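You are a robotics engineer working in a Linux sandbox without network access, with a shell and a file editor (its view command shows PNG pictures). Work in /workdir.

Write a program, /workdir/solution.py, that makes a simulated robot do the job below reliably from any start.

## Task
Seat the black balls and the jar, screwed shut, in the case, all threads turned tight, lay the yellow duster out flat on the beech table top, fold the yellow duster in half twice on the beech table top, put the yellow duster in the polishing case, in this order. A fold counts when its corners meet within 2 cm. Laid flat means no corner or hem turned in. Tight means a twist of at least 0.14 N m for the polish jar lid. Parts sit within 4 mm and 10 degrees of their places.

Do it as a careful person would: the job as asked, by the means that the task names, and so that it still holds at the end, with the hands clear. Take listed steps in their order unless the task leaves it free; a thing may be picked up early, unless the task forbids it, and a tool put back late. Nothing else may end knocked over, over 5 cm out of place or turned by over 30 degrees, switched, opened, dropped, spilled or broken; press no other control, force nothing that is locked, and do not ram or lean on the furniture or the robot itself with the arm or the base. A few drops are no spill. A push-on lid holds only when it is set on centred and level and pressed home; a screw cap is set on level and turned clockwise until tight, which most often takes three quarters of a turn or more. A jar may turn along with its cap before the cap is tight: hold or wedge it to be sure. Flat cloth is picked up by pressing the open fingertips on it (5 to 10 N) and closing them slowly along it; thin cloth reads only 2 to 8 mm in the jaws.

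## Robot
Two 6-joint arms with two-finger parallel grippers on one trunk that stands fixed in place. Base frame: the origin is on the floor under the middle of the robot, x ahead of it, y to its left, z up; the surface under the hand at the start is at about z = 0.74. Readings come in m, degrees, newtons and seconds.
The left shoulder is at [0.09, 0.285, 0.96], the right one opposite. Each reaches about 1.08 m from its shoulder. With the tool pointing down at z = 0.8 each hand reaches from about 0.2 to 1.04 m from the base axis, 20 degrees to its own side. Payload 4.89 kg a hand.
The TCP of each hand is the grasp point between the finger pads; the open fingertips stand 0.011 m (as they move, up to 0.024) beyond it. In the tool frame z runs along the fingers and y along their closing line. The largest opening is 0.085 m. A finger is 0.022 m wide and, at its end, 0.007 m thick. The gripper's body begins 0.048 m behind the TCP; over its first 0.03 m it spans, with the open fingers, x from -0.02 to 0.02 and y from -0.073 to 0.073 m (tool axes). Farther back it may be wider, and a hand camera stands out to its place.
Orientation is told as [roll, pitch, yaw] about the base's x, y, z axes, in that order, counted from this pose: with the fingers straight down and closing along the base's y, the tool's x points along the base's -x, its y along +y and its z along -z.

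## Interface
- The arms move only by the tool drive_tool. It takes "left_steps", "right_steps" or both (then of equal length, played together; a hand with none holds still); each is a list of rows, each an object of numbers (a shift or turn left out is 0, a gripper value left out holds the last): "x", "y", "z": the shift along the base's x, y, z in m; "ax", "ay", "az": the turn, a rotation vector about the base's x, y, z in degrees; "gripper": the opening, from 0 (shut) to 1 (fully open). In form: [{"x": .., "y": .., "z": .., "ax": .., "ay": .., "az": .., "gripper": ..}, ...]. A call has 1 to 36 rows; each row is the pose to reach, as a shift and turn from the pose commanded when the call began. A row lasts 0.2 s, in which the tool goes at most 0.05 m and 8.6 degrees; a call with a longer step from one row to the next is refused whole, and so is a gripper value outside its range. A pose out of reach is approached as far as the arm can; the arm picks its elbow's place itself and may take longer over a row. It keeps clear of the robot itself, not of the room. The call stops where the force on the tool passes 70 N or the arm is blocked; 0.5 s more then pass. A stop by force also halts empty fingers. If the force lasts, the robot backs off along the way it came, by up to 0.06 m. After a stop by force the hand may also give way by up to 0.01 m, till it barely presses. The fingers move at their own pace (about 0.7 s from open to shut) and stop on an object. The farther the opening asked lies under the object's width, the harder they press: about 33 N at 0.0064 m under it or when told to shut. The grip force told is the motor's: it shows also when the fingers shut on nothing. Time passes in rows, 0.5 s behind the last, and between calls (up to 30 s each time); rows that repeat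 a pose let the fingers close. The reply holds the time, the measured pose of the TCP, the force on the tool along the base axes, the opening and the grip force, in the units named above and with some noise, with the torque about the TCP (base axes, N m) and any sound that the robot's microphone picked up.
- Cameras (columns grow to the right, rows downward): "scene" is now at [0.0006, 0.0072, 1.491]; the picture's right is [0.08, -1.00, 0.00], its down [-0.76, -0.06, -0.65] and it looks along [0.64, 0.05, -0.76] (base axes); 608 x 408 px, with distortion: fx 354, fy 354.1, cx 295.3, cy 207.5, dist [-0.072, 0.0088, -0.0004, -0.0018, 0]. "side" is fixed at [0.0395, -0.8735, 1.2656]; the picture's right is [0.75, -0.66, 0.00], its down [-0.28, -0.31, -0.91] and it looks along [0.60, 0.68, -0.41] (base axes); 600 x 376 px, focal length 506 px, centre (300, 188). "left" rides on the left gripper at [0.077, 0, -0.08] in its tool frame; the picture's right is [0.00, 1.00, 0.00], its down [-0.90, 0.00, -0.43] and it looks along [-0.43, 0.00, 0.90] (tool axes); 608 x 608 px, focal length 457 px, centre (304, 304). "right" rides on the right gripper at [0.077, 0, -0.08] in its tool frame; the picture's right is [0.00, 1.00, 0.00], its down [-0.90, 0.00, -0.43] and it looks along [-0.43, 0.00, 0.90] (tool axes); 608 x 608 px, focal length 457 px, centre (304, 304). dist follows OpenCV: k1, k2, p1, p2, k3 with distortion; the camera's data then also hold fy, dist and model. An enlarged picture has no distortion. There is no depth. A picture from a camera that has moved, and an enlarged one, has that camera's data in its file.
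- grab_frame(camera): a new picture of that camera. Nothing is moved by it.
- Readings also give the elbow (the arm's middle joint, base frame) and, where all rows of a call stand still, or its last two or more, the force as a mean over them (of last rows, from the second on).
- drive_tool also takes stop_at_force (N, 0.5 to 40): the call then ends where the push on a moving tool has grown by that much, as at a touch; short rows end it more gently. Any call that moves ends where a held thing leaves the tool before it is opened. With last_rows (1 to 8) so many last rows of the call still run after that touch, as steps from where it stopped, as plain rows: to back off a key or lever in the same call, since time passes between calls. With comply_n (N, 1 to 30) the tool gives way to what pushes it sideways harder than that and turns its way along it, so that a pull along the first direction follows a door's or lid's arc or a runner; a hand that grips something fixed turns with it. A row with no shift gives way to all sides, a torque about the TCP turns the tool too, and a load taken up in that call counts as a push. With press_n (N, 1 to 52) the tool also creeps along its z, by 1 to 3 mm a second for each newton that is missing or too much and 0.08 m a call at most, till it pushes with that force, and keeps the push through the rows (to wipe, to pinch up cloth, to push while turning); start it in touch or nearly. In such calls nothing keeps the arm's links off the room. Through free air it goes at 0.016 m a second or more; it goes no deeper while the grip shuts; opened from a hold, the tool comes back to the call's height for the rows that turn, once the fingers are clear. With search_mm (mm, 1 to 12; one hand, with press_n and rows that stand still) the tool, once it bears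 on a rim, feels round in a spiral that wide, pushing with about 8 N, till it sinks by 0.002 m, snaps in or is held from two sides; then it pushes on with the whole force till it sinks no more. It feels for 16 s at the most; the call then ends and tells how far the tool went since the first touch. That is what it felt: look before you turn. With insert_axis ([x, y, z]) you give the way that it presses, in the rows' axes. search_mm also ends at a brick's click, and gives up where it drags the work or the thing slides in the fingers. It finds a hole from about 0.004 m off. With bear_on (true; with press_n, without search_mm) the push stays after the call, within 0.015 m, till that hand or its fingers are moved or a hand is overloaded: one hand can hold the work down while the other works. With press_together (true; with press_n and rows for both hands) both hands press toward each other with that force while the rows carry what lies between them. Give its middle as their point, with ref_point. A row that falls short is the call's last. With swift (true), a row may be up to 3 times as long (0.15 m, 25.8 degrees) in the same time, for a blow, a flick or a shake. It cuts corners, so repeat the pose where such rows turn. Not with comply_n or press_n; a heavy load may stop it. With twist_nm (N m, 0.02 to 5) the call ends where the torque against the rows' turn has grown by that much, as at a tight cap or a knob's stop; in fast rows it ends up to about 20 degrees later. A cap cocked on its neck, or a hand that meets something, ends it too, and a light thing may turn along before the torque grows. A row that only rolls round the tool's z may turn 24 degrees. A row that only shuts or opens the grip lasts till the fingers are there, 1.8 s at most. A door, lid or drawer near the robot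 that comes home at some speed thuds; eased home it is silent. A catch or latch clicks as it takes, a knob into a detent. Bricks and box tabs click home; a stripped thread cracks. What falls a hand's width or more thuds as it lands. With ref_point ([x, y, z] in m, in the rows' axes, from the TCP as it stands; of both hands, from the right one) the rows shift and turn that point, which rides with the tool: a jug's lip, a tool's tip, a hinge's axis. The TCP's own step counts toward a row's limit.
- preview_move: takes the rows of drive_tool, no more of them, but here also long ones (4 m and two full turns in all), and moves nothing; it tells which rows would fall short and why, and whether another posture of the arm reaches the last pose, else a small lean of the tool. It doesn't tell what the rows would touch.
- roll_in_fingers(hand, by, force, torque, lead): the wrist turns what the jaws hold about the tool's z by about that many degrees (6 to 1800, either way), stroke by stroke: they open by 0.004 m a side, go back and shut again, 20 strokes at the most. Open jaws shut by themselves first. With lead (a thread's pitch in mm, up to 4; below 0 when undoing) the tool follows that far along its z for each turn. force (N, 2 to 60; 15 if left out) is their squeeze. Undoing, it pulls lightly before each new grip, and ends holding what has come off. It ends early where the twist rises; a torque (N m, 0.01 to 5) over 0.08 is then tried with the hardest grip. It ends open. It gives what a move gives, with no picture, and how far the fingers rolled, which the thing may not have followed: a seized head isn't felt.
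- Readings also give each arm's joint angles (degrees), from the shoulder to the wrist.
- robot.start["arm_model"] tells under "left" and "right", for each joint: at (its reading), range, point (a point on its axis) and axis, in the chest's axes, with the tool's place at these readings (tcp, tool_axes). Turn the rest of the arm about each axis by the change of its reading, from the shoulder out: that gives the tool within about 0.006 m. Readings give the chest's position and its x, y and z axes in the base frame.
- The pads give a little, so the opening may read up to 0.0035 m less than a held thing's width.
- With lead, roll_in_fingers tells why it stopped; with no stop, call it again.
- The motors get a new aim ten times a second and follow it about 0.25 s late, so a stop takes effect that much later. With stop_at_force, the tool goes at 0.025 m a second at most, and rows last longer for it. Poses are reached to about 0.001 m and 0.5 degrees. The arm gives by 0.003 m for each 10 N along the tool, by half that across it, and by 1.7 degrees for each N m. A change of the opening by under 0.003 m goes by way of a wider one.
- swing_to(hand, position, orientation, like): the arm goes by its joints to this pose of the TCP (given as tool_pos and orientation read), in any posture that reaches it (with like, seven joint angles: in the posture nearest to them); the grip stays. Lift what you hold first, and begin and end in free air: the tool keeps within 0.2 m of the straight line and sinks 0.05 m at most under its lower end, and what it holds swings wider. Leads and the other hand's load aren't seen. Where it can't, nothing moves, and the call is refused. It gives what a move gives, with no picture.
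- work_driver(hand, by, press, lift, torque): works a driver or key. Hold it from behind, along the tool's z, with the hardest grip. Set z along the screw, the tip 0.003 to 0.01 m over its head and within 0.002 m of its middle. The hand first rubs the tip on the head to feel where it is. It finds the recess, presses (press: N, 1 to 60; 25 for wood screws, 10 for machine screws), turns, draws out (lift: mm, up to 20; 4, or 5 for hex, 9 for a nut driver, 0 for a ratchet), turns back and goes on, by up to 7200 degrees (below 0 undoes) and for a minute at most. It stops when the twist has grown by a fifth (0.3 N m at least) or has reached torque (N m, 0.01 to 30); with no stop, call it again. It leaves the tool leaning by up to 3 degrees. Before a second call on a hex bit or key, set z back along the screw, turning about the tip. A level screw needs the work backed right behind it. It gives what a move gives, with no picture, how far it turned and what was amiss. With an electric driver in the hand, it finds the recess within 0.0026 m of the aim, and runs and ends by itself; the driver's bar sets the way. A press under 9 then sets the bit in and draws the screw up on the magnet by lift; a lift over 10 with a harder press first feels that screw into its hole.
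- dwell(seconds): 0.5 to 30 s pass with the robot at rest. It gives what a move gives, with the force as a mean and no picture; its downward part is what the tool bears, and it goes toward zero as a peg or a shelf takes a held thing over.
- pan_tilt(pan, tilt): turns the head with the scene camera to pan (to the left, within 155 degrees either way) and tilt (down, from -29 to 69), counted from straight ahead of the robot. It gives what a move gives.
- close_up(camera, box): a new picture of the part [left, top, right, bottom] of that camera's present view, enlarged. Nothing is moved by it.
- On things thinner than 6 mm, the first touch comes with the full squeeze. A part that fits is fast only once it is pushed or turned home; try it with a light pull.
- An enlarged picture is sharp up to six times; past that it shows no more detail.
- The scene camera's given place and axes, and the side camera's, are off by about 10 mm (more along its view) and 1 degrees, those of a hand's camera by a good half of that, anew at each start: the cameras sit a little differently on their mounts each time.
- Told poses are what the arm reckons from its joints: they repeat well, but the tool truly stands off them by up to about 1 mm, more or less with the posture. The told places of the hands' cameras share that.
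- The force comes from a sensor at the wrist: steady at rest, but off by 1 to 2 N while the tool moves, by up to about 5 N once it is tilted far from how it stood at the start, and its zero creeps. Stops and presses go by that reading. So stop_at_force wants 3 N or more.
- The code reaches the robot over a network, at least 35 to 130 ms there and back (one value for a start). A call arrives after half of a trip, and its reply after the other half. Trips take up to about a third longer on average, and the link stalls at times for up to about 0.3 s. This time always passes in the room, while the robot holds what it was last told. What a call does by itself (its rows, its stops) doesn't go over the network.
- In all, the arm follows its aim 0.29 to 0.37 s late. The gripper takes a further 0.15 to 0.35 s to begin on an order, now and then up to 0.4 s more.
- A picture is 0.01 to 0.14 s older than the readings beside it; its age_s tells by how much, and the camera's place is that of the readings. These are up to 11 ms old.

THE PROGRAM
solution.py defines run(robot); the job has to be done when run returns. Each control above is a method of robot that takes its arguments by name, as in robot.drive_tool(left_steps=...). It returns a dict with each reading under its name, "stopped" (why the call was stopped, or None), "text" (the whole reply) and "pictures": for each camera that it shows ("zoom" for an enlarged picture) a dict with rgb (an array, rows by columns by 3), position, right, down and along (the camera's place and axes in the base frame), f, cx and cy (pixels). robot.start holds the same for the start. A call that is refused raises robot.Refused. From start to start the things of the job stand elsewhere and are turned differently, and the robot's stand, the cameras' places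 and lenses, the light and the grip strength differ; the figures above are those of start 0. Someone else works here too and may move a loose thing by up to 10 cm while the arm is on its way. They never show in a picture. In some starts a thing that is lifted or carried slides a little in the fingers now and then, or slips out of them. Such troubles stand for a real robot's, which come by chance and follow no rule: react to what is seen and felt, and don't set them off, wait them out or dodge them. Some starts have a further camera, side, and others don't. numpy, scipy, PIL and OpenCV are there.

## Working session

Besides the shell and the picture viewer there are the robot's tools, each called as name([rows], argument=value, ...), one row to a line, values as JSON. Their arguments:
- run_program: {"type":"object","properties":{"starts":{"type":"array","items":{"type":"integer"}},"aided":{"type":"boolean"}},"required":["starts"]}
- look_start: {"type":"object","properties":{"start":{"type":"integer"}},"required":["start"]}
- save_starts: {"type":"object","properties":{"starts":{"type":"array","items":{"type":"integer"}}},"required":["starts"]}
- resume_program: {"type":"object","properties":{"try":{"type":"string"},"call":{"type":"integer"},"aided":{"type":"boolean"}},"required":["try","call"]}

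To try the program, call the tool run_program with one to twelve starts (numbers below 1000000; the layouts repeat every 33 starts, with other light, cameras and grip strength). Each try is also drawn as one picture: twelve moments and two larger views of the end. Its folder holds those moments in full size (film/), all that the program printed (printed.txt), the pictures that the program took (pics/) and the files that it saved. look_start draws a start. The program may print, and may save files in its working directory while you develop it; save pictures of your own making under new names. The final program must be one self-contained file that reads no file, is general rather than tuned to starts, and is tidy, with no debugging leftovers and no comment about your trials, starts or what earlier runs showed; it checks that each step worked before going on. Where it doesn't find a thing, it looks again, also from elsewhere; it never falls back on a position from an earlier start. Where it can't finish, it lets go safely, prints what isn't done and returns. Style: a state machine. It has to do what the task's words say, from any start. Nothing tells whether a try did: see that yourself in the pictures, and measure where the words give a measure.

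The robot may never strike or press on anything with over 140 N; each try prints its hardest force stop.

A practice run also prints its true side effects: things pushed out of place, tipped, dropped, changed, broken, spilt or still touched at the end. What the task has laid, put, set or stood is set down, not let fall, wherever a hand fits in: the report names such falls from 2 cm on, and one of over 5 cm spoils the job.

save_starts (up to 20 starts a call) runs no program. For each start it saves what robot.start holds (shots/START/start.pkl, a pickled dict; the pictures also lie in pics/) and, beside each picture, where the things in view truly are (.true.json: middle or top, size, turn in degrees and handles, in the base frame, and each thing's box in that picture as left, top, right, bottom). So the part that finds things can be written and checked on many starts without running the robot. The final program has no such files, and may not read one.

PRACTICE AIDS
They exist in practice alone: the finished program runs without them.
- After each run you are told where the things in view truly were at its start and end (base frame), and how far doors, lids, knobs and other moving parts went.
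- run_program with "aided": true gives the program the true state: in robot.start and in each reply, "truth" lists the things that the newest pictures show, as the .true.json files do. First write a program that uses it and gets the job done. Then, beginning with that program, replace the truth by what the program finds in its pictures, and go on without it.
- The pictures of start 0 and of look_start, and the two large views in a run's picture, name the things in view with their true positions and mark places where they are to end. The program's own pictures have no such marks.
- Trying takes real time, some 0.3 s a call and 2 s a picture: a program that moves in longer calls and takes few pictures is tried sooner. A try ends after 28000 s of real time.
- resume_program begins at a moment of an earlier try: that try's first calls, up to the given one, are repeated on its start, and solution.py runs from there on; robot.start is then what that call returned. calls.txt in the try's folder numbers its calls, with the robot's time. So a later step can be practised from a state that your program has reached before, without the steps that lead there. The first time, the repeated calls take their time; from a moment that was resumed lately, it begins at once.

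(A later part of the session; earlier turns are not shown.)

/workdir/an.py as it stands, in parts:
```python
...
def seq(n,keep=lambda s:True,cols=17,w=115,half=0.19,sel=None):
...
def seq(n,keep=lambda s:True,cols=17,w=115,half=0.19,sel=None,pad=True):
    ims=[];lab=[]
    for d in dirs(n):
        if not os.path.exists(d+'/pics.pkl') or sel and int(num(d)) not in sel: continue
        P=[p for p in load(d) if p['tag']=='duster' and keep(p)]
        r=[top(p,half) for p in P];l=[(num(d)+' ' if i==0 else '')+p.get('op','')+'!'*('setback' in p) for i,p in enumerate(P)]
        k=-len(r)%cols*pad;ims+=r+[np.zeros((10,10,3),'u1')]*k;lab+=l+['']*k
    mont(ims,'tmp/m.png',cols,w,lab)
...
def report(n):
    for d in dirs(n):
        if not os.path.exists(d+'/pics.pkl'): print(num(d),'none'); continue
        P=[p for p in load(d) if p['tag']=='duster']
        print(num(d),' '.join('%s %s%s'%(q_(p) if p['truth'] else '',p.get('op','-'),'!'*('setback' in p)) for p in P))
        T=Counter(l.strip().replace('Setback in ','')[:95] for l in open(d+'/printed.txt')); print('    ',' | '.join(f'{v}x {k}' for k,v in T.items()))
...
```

```bash
cd /workdir; cat src/i_folder.py; cat build.py res.py ed.py; cat exp/full.py
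```

```text
# ---------------------------------------------------------------- spreading, folding and stowing

PINCH_WIDTH, PULL = 0.036, 0.07
OVERHANG, BRINK_GAP = 0.028, 0.005
EDGE_LEAN = 49


class Folder:
    """Spreads, folds and stows the duster."""

    def __init__(self, bench):
        self.bench, self.rig, self.fingers = bench, bench.rig, Fingers(bench.rig)
        self.site = self.place = None
        self.folds = self.hangs = self.strokes = self.spine = 0
        self.tried, self.held, self.turned = [], [], False

    def choose_site(self):
        """The place and direction for spreading the duster that both hands reach best."""
        bench, choices = self.bench, []
        for along, turn in itertools.product(np.arange(-0.5, 0.5, 0.02), range(-60, 61, 30)):
            depth = 0.05 + DUSTER_SIDE / 2 * abs(heading(turn)).sum()
            site = Frame(bench.table.to_base([depth - bench.half[0], along]), bench.table.angle + turn)
            corners = site.to_base(rectangle(DUSTER_SIDE / 2))
            room = self.room_by_case(site.origin) - 0.002 * abs(turn)
            if abs(along) < bench.half[1] - 0.23 and room > 0.21:
                reach = max(distance(corner, self.rig.arms[hand].base[:2]) for corner, hand in zip(corners[::3], HANDS))
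                choices.append((max(reach, 0.9) + 0.01 * reach - 0.3 * min(room, 0.27) + abs(turn) / 900, site))
        return min(choices, key=lambda choice: choice[0])[1]

    def trail(self, length):
        """Frames and heights that let this much hanging cloth down before the table and draw it onto the edge."""
        table, site = self.bench.table, self.site
        slant = (site.angle - table.angle) / 2
        depth, along = table.to_local(site.origin) + (self.bench.half[0], 0)
        edge = table.to_base([-self.bench.half[0], along - depth * np.tan(np.radians(slant))])
        before = Frame(edge - 0.04 * table.axes[0], table.angle)
        return [(before, length + 0.05), (before, length - 0.08),
                (Frame(edge + 0.2 * length * table.axes[0], table.angle + 0.7 * slant), 0.05)]

    def ahead(self, along):
        return Frame(self.site.to_base([along, 0]), self.site.angle)

    def see(self):
        """The duster's shape, from a view of all of it."""
        bench = self.bench
        self.site = self.site or self.choose_site()
        wide = (find_duster(view, view.ground(view.centre), 0.5, 0.002) for view in bench.search_views())
        known = [] if self.place is None else [self.place]
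        for place in itertools.chain(known, (shape.centre for shape in wide if shape)):
            for _ in range(3):
                shape = find_duster(bench.overview(place, 0.52, lean=-12), place)
                if shape is None or shape.whole and distance(shape.centre, place) < 0.08:
                    break
                place = shape.centre
            if shape:
                self.place = shape.centre
                DBG.cloth("seen"); DBG.pics[-1]["tag"] = "duster"; DBG.seen = DBG.pics[-1]; DBG.note(folds=self.folds, cover=shape.cover); DBG.snap(self)  #DBG
                return shape
        raise Setback("the duster is not in sight")

    def draw_out(self, tip, floor=0.0):
        """Hangs the duster from one tip and trails it over the site, which bares its other corners."""
        middle = self.site.origin + 0.02 * self.away()
        way = unit(self.bench.table.axes[0] + 0.7 * self.away())
        stops = [stop(tip.point, 0.06), stop((tip.point + self.place) / 2, 0.25)]
        stops += [stop(middle + along * way, height) for along, height in (
            (-0.12, 0.42), (-0.12, 0.39), (0.19, 0.035), (0.24, 0.004))]
        move = self.fingers.plan([Hold(tip.point, bearing(tip.inward), 0.04, stops)], slack=45)
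        if move:
            DBG.note(op="single", picks=[tip.point], cost=move.cost)  #DBG
            self.tried.append(tip.point)
            self.fingers.pinch(move, 0.04, floor)
            self.fingers.carry(move, pace=0.035)
            self.place, self.tried, self.held, self.hangs, self.turned = middle + 0.05 * way, [], [], 0, False
            self.fingers.brush_off(move.routes, self.place, 0.03)
        return bool(move)

    def hem(self, tips):
        """The frame midway between two tips that faces away from the rest of the duster."""
        a, b = (tip.point for tip in tips)
        out = heading(bearing(a - b) + 90)
        return Frame((a + b) / 2, bearing(out * np.sign(out @ (a - self.place))))

    def hang_plan(self, tips):
        """A move that lifts the duster by two tips and draws it over the table's edge onto the site, same side up."""
        hem, holds = self.hem(tips), []
        if abs(wrap(self.bench.table.angle - hem.angle)) > 110:
            return None
        way = [(Frame(hem.to_base([-0.02, 0]), hem.angle), 0.04),
               (Frame((hem.origin + self.place) / 2, hem.angle), 0.28),
               *self.trail(DUSTER_SIDE), (self.ahead(0.13 - PULL), 0.02), (self.ahead(0.12 - PULL), 0.004),
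               (self.ahead(0.145), 0.004)]
        for tip in tips:
            point = tip.point + P["depth"] * tip.inward
            closing = hem.angle + 180 + P["g"] * np.sign(hem.to_local(point)[1])
            holds.append(Hold(point, closing, PINCH_WIDTH, carried(point, hem, way)))
        return self.fingers.plan(holds, slack=45)

    def lay_out(self, tips):
        """Lays the duster out by two tips, or first turns it for that; tells whether either could be done."""
        move, facing = self.hang_plan(tips), self.hem(tips).angle
        if not self.turned and (move is None or move.cost > 2.6 and abs(wrap(facing - self.site.angle)) > 30):
            self.turned = True
            self.slide(Frame(self.place, facing), self.ahead(-0.02))
            return True
        if move is None:
            return False
        DBG.note(op="pair", picks=[tip.point for tip in tips], cost=move.cost, ends=[r[-1] for r in move.routes.values()])  #DBG
        self.tried += [tip.point for tip in tips]
        self.fingers.pinch(move, PINCH_WIDTH)
        self.hangs += 1
        self.fingers.carry(move, last=7, pace=0.035)
        slack = DUSTER_SIDE - 0.005 - distance(tips[0].point, tips[1].point)
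        if slack > 0.01:
            move = self.fingers.stretch(move, slack)
        self.fingers.carry(move, first=7, last=-4, pace=0.03)
        self.place, self.tried, self.strokes, self.turned = self.site.origin, [], 0, False
        self.held = [place_of(TIP, route[-1])[:2] for route in move.routes.values()]
        shifts = {hand: (PINCH_WIDTH / 2 + 0.008) * self.fingers.outward(hand, self.ahead(-0.1).origin) for hand in HANDS}
        self.fingers.unpinch(shifts, PINCH_WIDTH + 0.004, PULL * self.site.axes[0])
        return True

    def smooth(self, corner, inward, reach):
        """Pins the cloth with one finger this far inside a corner, and strokes it lightly outward with the other."""
        move = self.fingers.plan([Hold(corner, bearing(inward), reach, [stop(corner, 0.03)])], slack=30)
        if move:
            (hand, route), = move.routes.items()
            poses = [shifted(pose, np.r_[np.zeros(4), -P["skim"] * inward]) for pose in route[1::-1]]
            self.fingers.begin(move._replace(routes={hand: poses}), (0.003, reach), STROKE_FORCE + 2)
            self.fingers.withdraw([hand])

    def tidy(self, shape):
        """Strokes out the corners of a nearly flat duster that fall short; tells whether there were any."""
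        dents = [(corner, -depth_in(shape.outline, corner)) for corner in shape.corners()]
        dents = [(corner, dent) for corner, dent in dents if 0.007 < dent < 0.05]
        self.strokes += 1
        for corner, dent in dents:
            DBG.note(op="smooth", picks=[d[0] for d in dents])  #DBG
            inward = unit(shape.centre - corner)
            self.smooth(corner + max(0.0, 2 * dent - 0.065) * inward, inward, min(0.08, 0.04 + 2 * dent))
        return bool(dents)

    def retried(self, tip, deeper=0.0):
        """A tip, taken further in and valued less for each time that the fingers missed it."""
        misses = sum(distance(tip.point, point) < 0.03 for point in self.tried)
        point = self.bench.on_table(tip.point + (deeper + 0.008 * misses) * tip.inward, 0.0)
        return Tip(point, tip.inward, tip.merit - 0.25 * misses)

    def pairs(self, shape, tips):
        """The pairs of tips that may be the ends of one hem, the likeliest first."""
        pairs = []
        for a, b in itertools.combinations(tips, 2):
            span = distance(a.point, b.point)
            across = Frame(a.point, bearing(b.point - a.point)).to_local(shape.outline)[:, 1]
            again = sum(distance(tip.point, point) < 0.06 for tip in (a, b) for point in self.held) >= 2
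            merit = a.merit + b.merit + 3 * min(span, 0.28) - 12 * min(across.max(), -across.min()) - again
            if 0.15 < span < 0.315 and merit > 0.7:
                pairs.append((merit, (a, b)))
        return [pair for _, pair in sorted(pairs, key=lambda pair: -pair[0])]

    def spread(self, shape):
        """Opens the duster further, by two corners if two show, else by one tip."""
        if self.folds:
            self.folds, self.hangs = 0, 9
        if min(map(self.room_by_case, shape.outline[::10])) < 0.005:
            tips = [self.retried(tip, 0.03) for tip in shape.tips()]
            if any(self.draw_out(tip, CASE_HEIGHT) for tip in sorted(tips, key=lambda tip: -tip.merit)):
                return
        if shape.cover > 0.88 and not self.strokes and self.tidy(shape):
            return
        tips = [self.retried(tip) for tip in shape.tips() if self.room_by_case(tip.point) > 0.025]
        patience = np.interp(shape.cover, (0.28, 0.6, 0.75, 0.9), (0, 2, 5, 9))
        if self.hangs < patience and any(map(self.lay_out, self.pairs(shape, tips)[:5])):
            return
        if not any(map(self.draw_out, sorted(tips, key=lambda tip: -tip.merit - 6 * distance(tip.point, shape.centre)))):
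            raise Setback("no tip of the duster is in reach")

    def away(self):
        """The way from the case toward the site, square to the case's side."""
        case = self.bench.case
        return max((sign * axis for axis in case.axes for sign in (1, -1)),
                   key=lambda way: way @ (self.site.origin - case.origin))

    def turn_over_plan(self, brink, length):
        """A move that takes the end that overhangs at a brink and lays it on the other, this far in."""
        start, held = brink.to_base([BRINK_GAP, 0]), DUSTER_SIDE - length - BRINK_GAP
        run = length + BRINK_GAP - held - P["short"]
        approach = [above(brink.to_base([out, 0]), height)
                    for out, height in ((0.045, -0.028), (BRINK_GAP + 0.003, -0.026), (BRINK_GAP, 0.002))]
        for first in range(P["brink"], EDGE_LEAN - 1, -7):
            arc = ((0, 0, first), (0.04, 0.12, 0.75 * first), (0.2, 0.28, 22), (0.5, 0.38, 0), (0.8, 0.28, -22),
                   (0.98, 0.11, -45), (1, 0, -52))
            move = self.fingers.edge_plan(approach, [
                stop(start - along * run * brink.axes[0], 0.009 + rise * run, lean=-lean * brink.axes[0])
                for along, rise, lean in arc])
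            if move:
                return move._replace(cost=-first)
        return None

    def choose_brink(self):
        """A place on the table's edge, facing outward, from which a hand can make the second fold."""
        bench, choices = self.bench, []
        for turn, along in itertools.product((90, 180, 270), np.arange(-0.5, 0.5, 0.02)):
            depth, width = bench.half[::-1] if turn % 180 else bench.half
            side = Frame(bench.table.origin, bench.table.angle + turn)
            brink = Frame(side.to_base([depth, along]), side.angle)
            if abs(along) < width - 0.1 and self.room_by_case(brink.to_base([-0.2, 0])) > 0.22:
                move = self.turn_over_plan(brink, DUSTER_SIDE - OVERHANG)
                if move:
                    detour = distance(brink.origin, self.site.origin) + abs(brink.axes[0] @ self.site.axes[0])
                    choices.append((move.cost + 30 * detour, brink))
        if not choices:
            raise Setback("no edge of the table is in reach")
        return min(choices, key=lambda choice: choice[0])[1]

    def halving_plan(self, ends):
        """A move that lifts the duster by the ends of a midline and draws it, doubled, onto the site."""
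        line, angle = unit(ends[1] - ends[0]), self.bench.table.angle
        first = Frame(ends.mean(axis=0), angle + wrap(bearing(line) + 90 - angle, 180))
        way = [(first, 0.06), (first, 0.18), *self.trail(DUSTER_SIDE / 2), (self.ahead(0.01), 0.025),
               (self.ahead(0.035), 0.004)]
        holds = []
        for point in (ends[0] + 0.017 * line, ends[1] - 0.017 * line):
            stops = np.array(carried(point, first, way))
            stops[-3:, 4:] = -P["tilt"] * self.site.axes[0]
            holds.append(Hold(point, first.angle, 0.0, stops))
        move = self.fingers.plan(holds)
        return move and move._replace(cost=move.cost + abs(first.angle - angle) / 60)

    def fold_once(self, shape):
        """Lifts the duster along its midline, so that it hangs double, and lays it down."""
        middles = midpoints(shape.outline[cdist(shape.corners(), shape.outline).argmin(axis=1)])
        move = cheapest(self.halving_plan(ends) for ends in (middles[::2], middles[1::2]))
        if move is None:
            self.slide(box_around(shape.outline, self.site.angle)[0], self.site)
            return
        DBG.note(op="fold1", picks=[place_of(TIP, r[0])[:2] for r in move.routes.values()], cost=move.cost)  #DBG
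        self.fingers.pinch(move, P["foldw"])
        self.fingers.carry(move, last=7)
        self.fingers.carry(move, first=7)
        self.place, self.folds = self.ahead(-0.035).origin, 1
        self.fingers.brush_off(HANDS, self.place, 0.03, 0.009)

    def fold_twice(self, shape):
        """Slides one end of the halved duster over the table's edge, takes it there and lays it on the other."""
        brink, middles = self.choose_brink(), midpoints(shape.corners())
        inner, outer = sorted(max(middles[::2], middles[1::2], key=lambda ends: distance(*ends)), key=brink.axes[0].dot)
        way, length = unit(outer - inner), -brink.to_local(inner)[0]
        move = self.turn_over_plan(Frame(inner + length * way, bearing(way)), length)
        if move is None or abs(wrap(bearing(way) - brink.angle)) > 6 or abs(length + OVERHANG - DUSTER_SIDE) > 0.007:
            self.slide(Frame(inner + (DUSTER_SIDE - 0.1) * way, bearing(way)),
                       Frame(brink.to_base([OVERHANG - 0.1, 0]), brink.angle))
            return
        DBG.note(op="fold2", picks=[inner, outer])  #DBG
        self.fingers.clamp(move)
        self.fingers.carry(move, first=3, pace=0.02)
        self.place, self.folds, self.spine = inner + DUSTER_SIDE / 4 * way, 2, bearing(way)
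        DBG.pic(next(iter(move.routes)), "laid")  #DBG
        self.fingers.brush_off(move.routes, self.place, 0.028, 0.015)

    def room_by_case(self, point):
        return -depth_in(self.bench.case.to_base(rectangle(CASE_HALF)), point)

    def slide(self, start, goal):
        """Slides the duster from one frame to another, or part of the way if one hand hardly reaches both."""
        plans = []
        for share in (1.0, 0.7, 0.5, 0.3):
            shift, turn = share * (goal.origin - start.origin), share * wrap(goal.angle - start.angle)
            move = self.fingers.slide_plan(start.origin, start.origin + shift, turn)
            plans.append((move.cost - share if move else np.inf, move, shift, turn))
        _, move, shift, turn = min(plans, key=lambda plan: plan[0])
        DBG.note(op="slide", cost=move and move.cost)  #DBG
        self.fingers.slide(move)
        end = Frame(start.origin + shift, start.angle + turn)
        self.place, *self.held = end.to_base(start.to_local([self.place, *self.held]))
        self.spine += turn

    def is_stowed(self, shape):
        return (abs(self.bench.case.to_local(shape.outline) - TRAY_AT) < TRAY_HALF + 0.002).all()

    def stow(self, shape):
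        """Slides the folded duster up to the case, pinches its spine and draws it low over the rim into the tray."""
        tray, away = self.bench.case.to_base(TRAY_AT), self.away()
        box, half = box_around(shape.outline, self.spine)
        ready, inside = Frame(tray + 0.23 * away, bearing(-away)), self.room_by_case(shape.centre) < 0.04
        point, turn = max(midpoints(shape.corners()), key=box.axes[0].dot) - P["sd"] * box.axes[0], wrap(ready.angle - box.angle)
        end = tray - (half[0] - P["sd"]) * away
        stops = [stop(point + 0.01 * box.axes[0], P["sh"])] + [stop(tray + 0.05 * away, P["sh"], turn)] * (not inside)
        stops += [stop(end + 0.02 * away, 0.028, turn), stop(end, 0.015, turn)]
        move = self.fingers.plan([Hold(point, box.angle + 90, 0.0, stops)])
        if not inside and (move is None or abs(turn) > 10 or distance(box.origin, ready.origin) > 0.02):
            self.slide(box, ready)
            return
        DBG.note(op="stow", picks=[point])  #DBG
        self.fingers.pinch(move, P["sw"], 0.01)
        self.fingers.carry(move, last=7, pace=0.015)
        self.fingers.carry(move, first=7, pace=0.015)
        self.place = tray
        self.fingers.unpinch(dict.fromkeys(move.routes, np.zeros(2)), P["sw"] + 0.012)
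import sys,glob
def build(mode='dbg',extra=None,out='solution.py'):
    t=''.join(open(f).read() for f in sorted(glob.glob('/workdir/src/[a-z]_*.py')))
    if mode=='final': t=''.join(l for l in t.splitlines(True) if '#DBG' not in l)
    else: t+=open('/workdir/src/dbg.py').read()
    if extra: t+='\n'+open(extra).read()
    import symtable,builtins
    top=symtable.symtable(t,'s','exec'); known={x.get_name() for x in top.get_symbols() if x.is_assigned() or x.is_imported() or x.is_namespace()}|set(dir(builtins))
    def walk(tb):
        for x in tb.get_symbols():
            if x.is_global() and x.is_referenced() and x.get_name() not in known: print('UNDEFINED',x.get_name(),'in',tb.get_name())
        for c in tb.get_children(): walk(c)
    walk(top)
    open('/workdir/'+out,'w').write(t)
if __name__=='__main__':
    build(*sys.argv[1:]); build('dbg',None,'lib.py')
import sys,pickle,build
d,n,exp=sys.argv[1:4]
S=pickle.load(open(f'/workdir/runs/{d}/snaps.pkl','rb')); print(list(S))
open('/workdir/tmp/_r.py','w').write('SNAP='+repr(S[int(n)])+'\n'+open(exp).read())
build.build('dbg','/workdir/tmp/_r.py'); build.build('dbg',None,'lib.py')
import re
def sub(f,a,b):
    f='/workdir/src/'+f; s=open(f).read(); assert a in s,(f,a); open(f,'w').write(s.replace(a,b))
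def fn(f,name,new):
    f='/workdir/src/'+f; s=open(f).read()
    m=re.search(r'^( *)(@\w+\n *)?def '+name+r'\(',s,re.M); ind=m.group(1)
    e=re.compile(r'\n+(?= {0,%d}[^ \n])'%len(ind)).search(s,m.end())
    t=s[:m.start()]+new.strip('\n')+(s[e.start():] if e else '\n') if new else (s[:m.start()]+s[e.end():] if e else s[:m.start()].rstrip()+'\n')
    open(f,'w').write(t)
def run(robot):
    job=Job(robot); DBG.rig=job.rig; DBG.on=True
    def hook(j,s):
        if j.rig.readings['time']>1250 and s is State.SPREAD: raise SystemExit
    DBG.hook=hook
    try: job.run()
    except SystemExit: print('CUT')
    finally: DBG.save()
```

```bash
cd /workdir; cat an.py; cat tmp/r.sh; cat tmp/t1.py; cat tmp/t2.py; cat exp/e23.py; cat exp/e24.py; nproc; df -h /workdir | tail -1
```

```text
import sys,pickle,glob,json,os
sys.path.insert(0,'/workdir')
from lib import *
from mont import mont
def load(d):
    P=pickle.load(open(d+'/pics.pkl','rb'))
    for p in P: p['dir']=d
    return P
def view(p):
    q=dict(p['pic']);q['rgb']=cv2.imdecode(q['rgb'],1)
    return View(q) if p['pose'] is None else View.of_hand(q,p['pose'],p['mount'])
def dirs(n): return sorted(glob.glob(f'/workdir/runs/{int(n):03d}_*'),key=lambda d:int(''.join(c for c in d.split('start')[1].split('_')[0] if c.isdigit())))
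def true(p,name,key='centre'): return [t for t in (p['truth'] or []) if t['name']==name and key in t]
def top(p,half=0.22,mark=True):
    v=view(p);c=v.ground([304,226]);s=find_duster(v,c)
    if s: c=s.centre
    pl=Plan(v,c,half,0.001,0.002);im=pl.rgb[...,::-1].copy()
    if mark:
        for t in true(p,'yellow duster'):
            for k in t['own_corners']: cv2.circle(im,tuple(map(int,pl.to_cells(v.ground(v.project(np.array(k)),0.002)))),3,(255,0,0),-1)
        for k in p.get('picks',[]): cv2.circle(im,tuple(map(int,pl.to_cells(k))),9,(0,0,255),2)
    return np.ascontiguousarray(im.transpose(1,0,2)[::-1,::-1])
def states(n,cols=6,w=160,sel=None):
    ims=[];lab=[]
    for d in dirs(n):
        s=d.split('start')[1]
        if sel and s not in sel: continue
        P=[p for p in load(d) if p['tag']=='duster']
        r=[top(p) for p in P];l=[f"{s} #{p['n']}" for p in P]
        k=-len(r)%cols;ims+=r+[np.zeros((10,10,3),'u1')]*k;lab+=l+['']*k
    return ims,lab
def num(d): return d.split('start')[1]
def gaps(K):
    D=cdist(K,K)*1000; return round(min(max(D[0,1],D[2,3]),max(D[0,3],D[1,2]))),round(D.max())
def steps(n,keep=lambda s:True,cols=12,w=150,half=0.2,sel=None):
    ims=[];lab=[]
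    for d in dirs(n):
        if not os.path.exists(d+'/pics.pkl') or sel and int(num(d)) not in sel: continue
        P=[p for p in load(d) if 'step' in p and keep(p['step'])]
        r=[top(p,half) for p in P];l=[]
        for p in P:
            t=true(p,'yellow duster'); l.append(f"{num(d)} {p['step']} "+(f"{t[0]['lies_open']} "+('' if p['step'][0]=='s' else str(gaps(t[0]['own_corners'])[t[0]['lies_open']<.38])) if t else ''))
        k=-len(r)%cols;ims+=r+[np.zeros((10,10,3),'u1')]*k;lab+=l+['']*k
    mont(ims,'tmp/m.png',cols,w,lab)
def seq(n,keep=lambda s:True,cols=17,w=115,half=0.19,sel=None):
    ims=[];lab=[]
    for d in dirs(n):
        if not os.path.exists(d+'/pics.pkl') or sel and int(num(d)) not in sel: continue
        P=[p for p in load(d) if p['tag']=='duster' and keep(p)]
        r=[top(p,half) for p in P];l=[]
        for i,p in enumerate(P):
            op=p.get('op','')
            l.append((num(d)+' ' if i==0 else '')+(p.get('variant','pair')+'f'*bool(p.get('flips'))+'s'*('stretch' in p) if op=='pair' else op)+'!'*('setback' in p)+'L'*(min(p.get('widths2',[1]))<.0007))
        k=-len(r)%cols;ims+=r+[np.zeros((10,10,3),'u1')]*k;lab+=l+['']*k
    mont(ims,'tmp/m.png',cols,w,lab)
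def K_(p): t=true(p,'yellow duster'); return np.array(t[0]['own_corners']) if t else np.zeros((4,3))
def shape_(p): v=view(p); return find_duster(v,v.ground([304,226]))
def seq(n,keep=lambda s:True,cols=17,w=115,half=0.19,sel=None,pad=True):
    ims=[];lab=[]
    for d in dirs(n):
        if not os.path.exists(d+'/pics.pkl') or sel and int(num(d)) not in sel: continue
        P=[p for p in load(d) if p['tag']=='duster' and keep(p)]
        r=[top(p,half) for p in P];l=[(num(d)+' ' if i==0 else '')+p.get('op','')+'!'*('setback' in p) for i,p in enumerate(P)]
        k=-len(r)%cols*pad;ims+=r+[np.zeros((10,10,3),'u1')]*k;lab+=l+['']*k
    mont(ims,'tmp/m.png',cols,w,lab)
def q_(p):
    K=K_(p); return round(1000*np.linalg.norm(K-np.roll(K,1,0),axis=1).min()) if p['folds']==0 else gaps(K)[p['folds']-1]
def report(n):
    for d in dirs(n):
        if not os.path.exists(d+'/pics.pkl'): print(num(d),'none'); continue
        P=[p for p in load(d) if p['tag']=='duster']
        print(num(d),' '.join('%s %s%s'%(q_(p) if p['truth'] else '',p.get('op','-'),'!'*('setback' in p)) for p in P))
        T=Counter(l.strip().replace('Setback in ','')[:95] for l in open(d+'/printed.txt')); print('    ',' | '.join(f'{v}x {k}' for k,v in T.items()))
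def cstate(p):
    if 'cs' not in p:
        s=shape_(p); K=K_(p); p['cs']=None
        if s and s.cover>.86 and K.any():
            C=s.corners(); j=cdist(K[:,:2],C).argmin(1)
            if len(set(j))==4: p['cs']=[(round(1000*distance(k[:2],C[i])),round(1000*(k[2]-.741)),round(-1000*depth_in(s.outline,C[i])),C[i]) for k,i in zip(K,j)]
    return p['cs']
def trans(ns):
    import collections
    R=collections.defaultdict(list)
    for n in ns:
      for d in dirs(n):
        if not os.path.exists(d+'/pics.pkl'): continue
        P=[p for p in load(d) if p['tag']=='duster']
        for a,b in zip(P,P[1:]):
            op=a.get('op')
            if op is None or 'setback' in a or not cstate(b): continue
            op=a.get('variant',op)+'f'*bool(a.get('flips')) if op!='smooth' else op
            for i in range(4):
                held=cdist([K_(a)[i,:2]],a['picks']).min()<.06
                if op=='smooth' and not held: continue
                R[op,bool(held)].append((cstate(a)[i][:2] if cstate(a) else None,cstate(b)[i][:2]))
    return R
D=$(ls -d runs/* | tail -1); export D
grep -h "TRUE\|NOTE" $D/log.txt | grep -v "NOTE folds" | sed 's/ top .*//' | cut -c1-170; C=${C:-7} W=${W:-230} python3 - < tmp/show.py
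from an import *
from multiprocessing import Pool
def work(d):
    out=[]
    if not os.path.exists(d+'/pics.pkl'): return out
    for p in load(d):
        if p['tag']!='duster' or not p['truth'] or not true(p,'yellow duster') or p['pose'] is None: continue
        v=view(p); s=find_duster(v,v.ground([304,226]))
        if s is None or s.cover>.95 or p.get('folds',0): continue
        K=K_(p)
        if gaps(K)[0]<40: continue
        pl=Plan(v,s.centre,.25,.001,.002)
        ins=pl.inside(s.outline); dep=ndimage.distance_transform_edt(ins)-ndimage.distance_transform_edt(~ins)
        L=pl.light+pl.red/2
        g=ndimage.gaussian_gradient_magnitude(L,1.2)
        lap=abs(ndimage.gaussian_laplace(L,1.5))
        T=[]
        for t in s.tips():
            i=cdist([t.point],s.outline).argmin(); r=np.linalg.norm(pl.points-t.point,axis=-1)
            sd=line_through(s.run(i,-4,-32)),line_through(s.run(i,4,32)); ang=np.degrees(np.arccos(np.clip(sd[0][1]@sd[1][1],-1,1)))
            s2=line_through(s.run(i,-3,-16)),line_through(s.run(i,3,16)); ang2=np.degrees(np.arccos(np.clip(s2[0][1]@s2[1][1],-1,1)))
            f=dict(merit=t.merit,ang=ang,ang2=ang2,cross=distance(crossing(*sd),t.point),cross2=distance(crossing(*s2),t.point),sc=sd[0][2]+sd[1][2],hull=depth_in(hull(s.outline),t.point),far=distance(t.point,s.centre))
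            for R in(20,35):
                m=(r<R/1000)&(dep>4); f['g%d'%R]=g[m].mean() if m.any() else .05; f['gp%d'%R]=np.percentile(g[m],95) if m.any() else .1; f['lap%d'%R]=np.percentile(lap[m],95) if m.any() else .1
                f['sd%d'%R]=L[m].std() if m.any() else .2
            m=(r<.03)&(dep<-2)&(dep>-6); m2=(r<.035)&(dep<-9)&(dep>-15); f['shadow']=L[m].mean()-L[m2].mean() if m.any() and m2.any() else 0
            f['g0']=np.percentile(g[dep>4],30)
            e=cdist([t.point],K[:,:2])[0]
            T.append(dict(f=f,i=i,point=t.point,err=e.min(),k=e.argmin()))
        out.append(dict(d=d,n=p['n'],T=T,outline=s.outline,cover=s.cover))
    return out
D=sum([dirs(n) for n in(5,6,8,9,18,22,30,43)],[])
R=sum(map(work,D),[]); pickle.dump(R,open('tmp/tips.pkl','wb')); print(len(R),sum(len(r['T']) for r in R))
from an import *
R=pickle.load(open('tmp/tips.pkl','rb')); T=[t for r in R for t in r['T']]; y=np.array([t['err']<.009 for t in T]); print(y.mean())
F={k:np.array([t['f'][k] for t in T]) for k in T[0]['f']}
X=dict(lm=np.log(F['merit']+.01),ang=np.minimum(abs(F['ang']-85),60)/16,ang2=np.minimum(abs(F['ang2']-88),60)/16,cr=np.log(F['cross']+.002),cr2=np.log(F['cross2']+.001),sc=np.log(F['sc']),hull=np.log(abs(F['hull'])+.002),far=F['far']*10,sh=F['shadow']*10,g0=np.log(F['g0']))
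for k in F:
    if k[-2:] in('20','35'): X[k]=np.log(F[k]+1e-3)
def fit(ks,X=X,y=y):
    A=np.c_[np.ones(len(y)),np.array([X[k] for k in ks]).T]
    r=minimize(lambda w:(np.logaddexp(0,A@w)-y*(A@w)).mean(),np.zeros(A.shape[1])); return r.fun,r.x
ks=[]
for i in range(6):
    k=min((k for k in X if k not in ks),key=lambda k:fit(ks+[k])[0]); ks.append(k); l,w=fit(ks); print(ks,round(l,3),w.round(2))
print(fit(['lm']))
def run(robot):
    rig,b,f=RESTORE(robot,SNAP); F=f.fingers; f.site=f.choose_site()
    try:
        sh=f.see(); C=sh.corners(); T=sorted(sorted(sh.tips(),key=lambda t:-t.merit)[:4],key=lambda t:t.point[1])
        T=sorted(sorted(sh.tips(),key=lambda t:-t.merit)[:4],key=lambda t:-t.point[0])
        f.lay_out(T[:2]); sh=f.see(); f.fold_once(sh)
        while f.folds==1: f.fold_twice(f.see())
        for i in range(3):
            sh=f.see()
            if f.is_stowed(sh): break
            f.stow(sh)
        else: f.see()
    finally: DBG.save()
def run(robot):
    rig,b,f=RESTORE(robot,SNAP); F=f.fingers; P.update(sw=.064)
    c=F.carry
    def carry(move,**k): c(move,**k); DBG.zoom(rig.pose(next(iter(move.routes)))[:2]+(0,.04),half=.13)
    F.carry=carry
    try: f.spine=-90; f.stow(f.see()); sh=f.see(); f.is_stowed(sh) or (f.stow(sh),f.see())
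    finally: DBG.save()
2
/dev/vda        252G  7.6G   74G  10% /
```

```bash
cd /workdir; cat > tmp/x.py <<'E'
from an import *
report(43)
seq(43,cols=16,w=120,sel=[109,119,130,100,105])
E
python3 - < tmp/x.py; cat tmp/d.py; cat tmp/c3.py tmp/c4.py tmp/c5.py
```

```text
100 107 single 52 slide 38 pair 157 pair 272 smooth 273 pair 285 fold1 6 slide 7 fold2 8 slide 8 stow 31 -
     1x The job is done.
102 105 single 78 single 177 slide 129 pair 118 slide 120 pair 224 smooth 239 pair 278 fold1 22 slide 23 fold2 18 slide 18 stow 19 -
     1x seating the jar: the jar slid in the fingers | 1x The job is done.
105 79 single 91 pair 180 slide 180 pair 225 slide 125 pair 224 slide 210 single 81 slide 81 pair 217 pair 284 fold1 18 slide 19 fold2 167 single! 158 pair 176 slide 170 pair 280 fold1 18 slide 37 fold2 37 slide 31 stow 32 -
     1x laying the duster flat: the fingers have no hold of the duster | 1x The job is done.
107 106 single 85 slide 80 pair 290 fold1 7 slide 8 fold2 14 slide 14 stow 15 -
     1x The job is done.
109 91 single 75 single 108 slide 88 pair 133 slide 133 pair! 136 slide 135 pair! 191 smooth 201 slide 135 single 158 single 154 slide 149 single 113 slide 112 pair 128 slide 117 pair 194 slide 178 single 120 slide 129 single 137 slide 146 pair 130 slide 126 single 66 slide 62 -
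     2x laying the duster flat: the fingers have no hold of the duster | 1x CUT
112 99 single 70 slide 65 pair 84 slide 89 pair 291 fold1 16 slide 16 fold2 14 slide 15 slide 14 stow 16 -
     1x The job is done.
116 104 single 49 slide 39 pair! 100 slide 101 pair 278 smooth 289 fold1 10 slide 9 fold2 12 slide 12 stow 16 -
     6x seating the balls: the ball is no longer where it was seen | 1x laying the duster flat: the fingers have no hold of the duster | 1x The job is done.
119 105 single 92 slide 91 pair! 233 pair 256 smooth 271 slide 231 pair 285 fold1 9 single 156 slide 152 pair! 260 smooth 264 slide 178 pair 275 fold1 4 slide 11 single 7 pair 26 single! 10 slide 23 pair 19 slide 37 single! 29 single 23 -
     4x laying the duster flat: the fingers have no hold of the duster | 1x CUT
122 97 single 23 pair 26 slide 22 pair 43 slide 41 pair 65 single 68 slide 68 pair 97 slide 99 pair 279 smooth 281 fold1 19 slide 36 fold2 20 slide 18 stow 17 -
     1x seating the jar: the jar is no longer where it was seen | 1x seating the jar: stopped in row 15 (right hand): the held thing left the tool; the commanded po | 1x The job is done.
124 93 single 41 slide 46 single 144 slide 150 pair! 251 smooth 214 slide 130 pair 281 smooth 285 fold1 14 slide 14 fold2 15 slide 14 slide 14 stow 18 -
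     1x finding the case: the case is not in sight | 1x screwing the jar shut: stopped in row 13 (right hand): the held thing left the tool; the comman | 1x laying the duster flat: the fingers have no hold of the duster | 1x The job is done.
127 70 single 126 slide 117 pair 215 pair 275 smooth 277 fold1 6 slide 7 fold2 13 slide 11 stow 13 -
     1x The job is done.
130 109 single 52 slide 45 pair 109 slide 99 pair 86 single! 149 slide 139 pair 140 single 60 slide 66 pair 72 single 44 slide 45 pair 81 single 48 slide 56 pair 110 single 146 slide 141 pair 147 slide 148 pair! 248 smooth 265 slide 175 pair 164 -
     1x seating the jar: the jar slid in the fingers | 2x laying the duster flat: the fingers have no hold of the duster | 1x CUT
from an import *
from mock import Mock
import time,lib
for s in (0,31,10,17,23,13,20,6,3):
    k=lib._K[s]; ang=-45*(s==10); tb=Frame(k[2:],ang); cs=tb.to_base([-.03,-.315])
    rig=Rig(Mock(s));b=Bench(rig);f=Folder(b);b.table=tb;b.half=np.array([.287,.595]);b.case=Frame(cs,ang);rig.facing=ang
    f.site=f.choose_site();f.place=f.site.origin;C=f.site.to_base(rectangle(.146));o=[s,tb.to_local(f.site.origin).round(2),f.site.angle-ang]; f.held=[]
    T=[Tip(c,unit(f.place-c),1) for c in C]
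    for nm,i,j in(('L',0,1),('R',2,3),('F',3,0),('N',1,2)):
        t=time.time(); m=f.hang_plan([T[i],T[j]]); o.append(nm+(':%.1f'%m.cost+str([(round(wrap(r[-1][3]+90-f.site.angle,180)),round(np.linalg.norm(r[-1][4:]))) for r in m.routes.values()]).replace(' ','') if m else '-')+'(%.0fs)'%(time.time()-t))
    def do(g,C):
        DBG.seen={}; f.place=C.mean(0)
        try: g(Shape(resampled(C,.001)))
        except Setback as e: o.append(str(e))
        o.append('%s:%.1f'%(DBG.seen.get('op'),DBG.seen.get('cost') or 0)); return DBG.seen.get('op')
    do(f.spread,C); do(f.spread,Frame(k[:2],20).to_base(rectangle(.06)))
    do(f.fold_once,C); br=f.choose_brink(); m=f.turn_over_plan(br,.265); o+=[tb.to_local(br.origin).round(2),list(m.routes),round(m.cost,3)]
    while do(f.fold_twice,Frame(f.place,f.site.angle+f.spine).to_base(rectangle(np.array([.073,.146]))))=='slide' and len(o)<24: pass
    while do(f.stow,Frame(f.place,f.spine).to_base(rectangle(.073)))=='slide' and len(o)<26: pass
    print(*o)
from an import *
import os
for d in dirs(int(os.environ['N'])):
    P=[p for p in load(d) if p['tag'] in('duster','laid') and p['truth']]
    I=[i for i,p in enumerate(P) if p.get('op')=='fold1']
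    if not I: continue
    p=P[I[-1]]; print(num(d),'flat',true(p,'yellow duster')[0]['lies_open'],[c[:3] for c in cstate(p) or []],[('F' if k[0]>0 else 'N')+('L' if k[1]>0 else 'R') for k in K_(p)-K_(p).mean(0)])
    for a,p in zip(P[I[-1]:],P[I[-1]+1:]):
        if p.get('op')=='slide' and p['folds']==2 or num(d) not in os.environ['S'].split(): continue
        K=K_(p); print('    ',p.get('op',p['tag']),str(np.round((K-[*np.median(K[:,:2],0),.74])*1000).astype(int).tolist()).replace(', ',','))
from an import *
import os
for n in eval(os.environ['N']):
  for d in dirs(n):
    if not os.path.exists(d+'/pics.pkl'): continue
    for p in load(d):
        if p['tag']=='duster' and p['folds'] and p['truth']:
            s=shape_(p); C=s.corners(); K=K_(p)
            S=np.sort(np.linalg.norm(C-np.roll(C,1,0),axis=1)); _,half=box_around(s.outline,0.)
            print(n,num(d),p['n'],'F',p['folds'],p.get('op','-'),'gap',q_(p),'xy',gaps(K[:,:2])[p['folds']-1],'sides',np.round(S*1000).astype(int),'box',np.sort(np.round(half*2000).astype(int)),'dent',round(1000*max(-depth_in(s.outline,c) for c in C)),'cov %.3f'%s.cover)
from an import *
import os
for d in dirs(int(os.environ['N'])):
    P=[p for p in load(d) if p['tag']=='duster' and p['truth']]; H=['']*4
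    for p in P:
        K=K_(p); cs=cstate(p) if p['folds']==0 else None
        for i in range(4):
            if cs: H[i]+=' %s%d'%('F' if K[i,0]>K[:,0].mean() else 'N',cs[i][1])+('*' if cs[i][0]>13 else '')
            if p.get('op') in('single','pair','smooth') and cdist([K[i,:2]],p['picks']).min()<.035: H[i]+=' '+{'single':'s','pair':'p','smooth':'m'}[p['op']]
            if p.get('op')=='fold1': H[i]+=' f'
    print(num(d),' |'.join(H))
```

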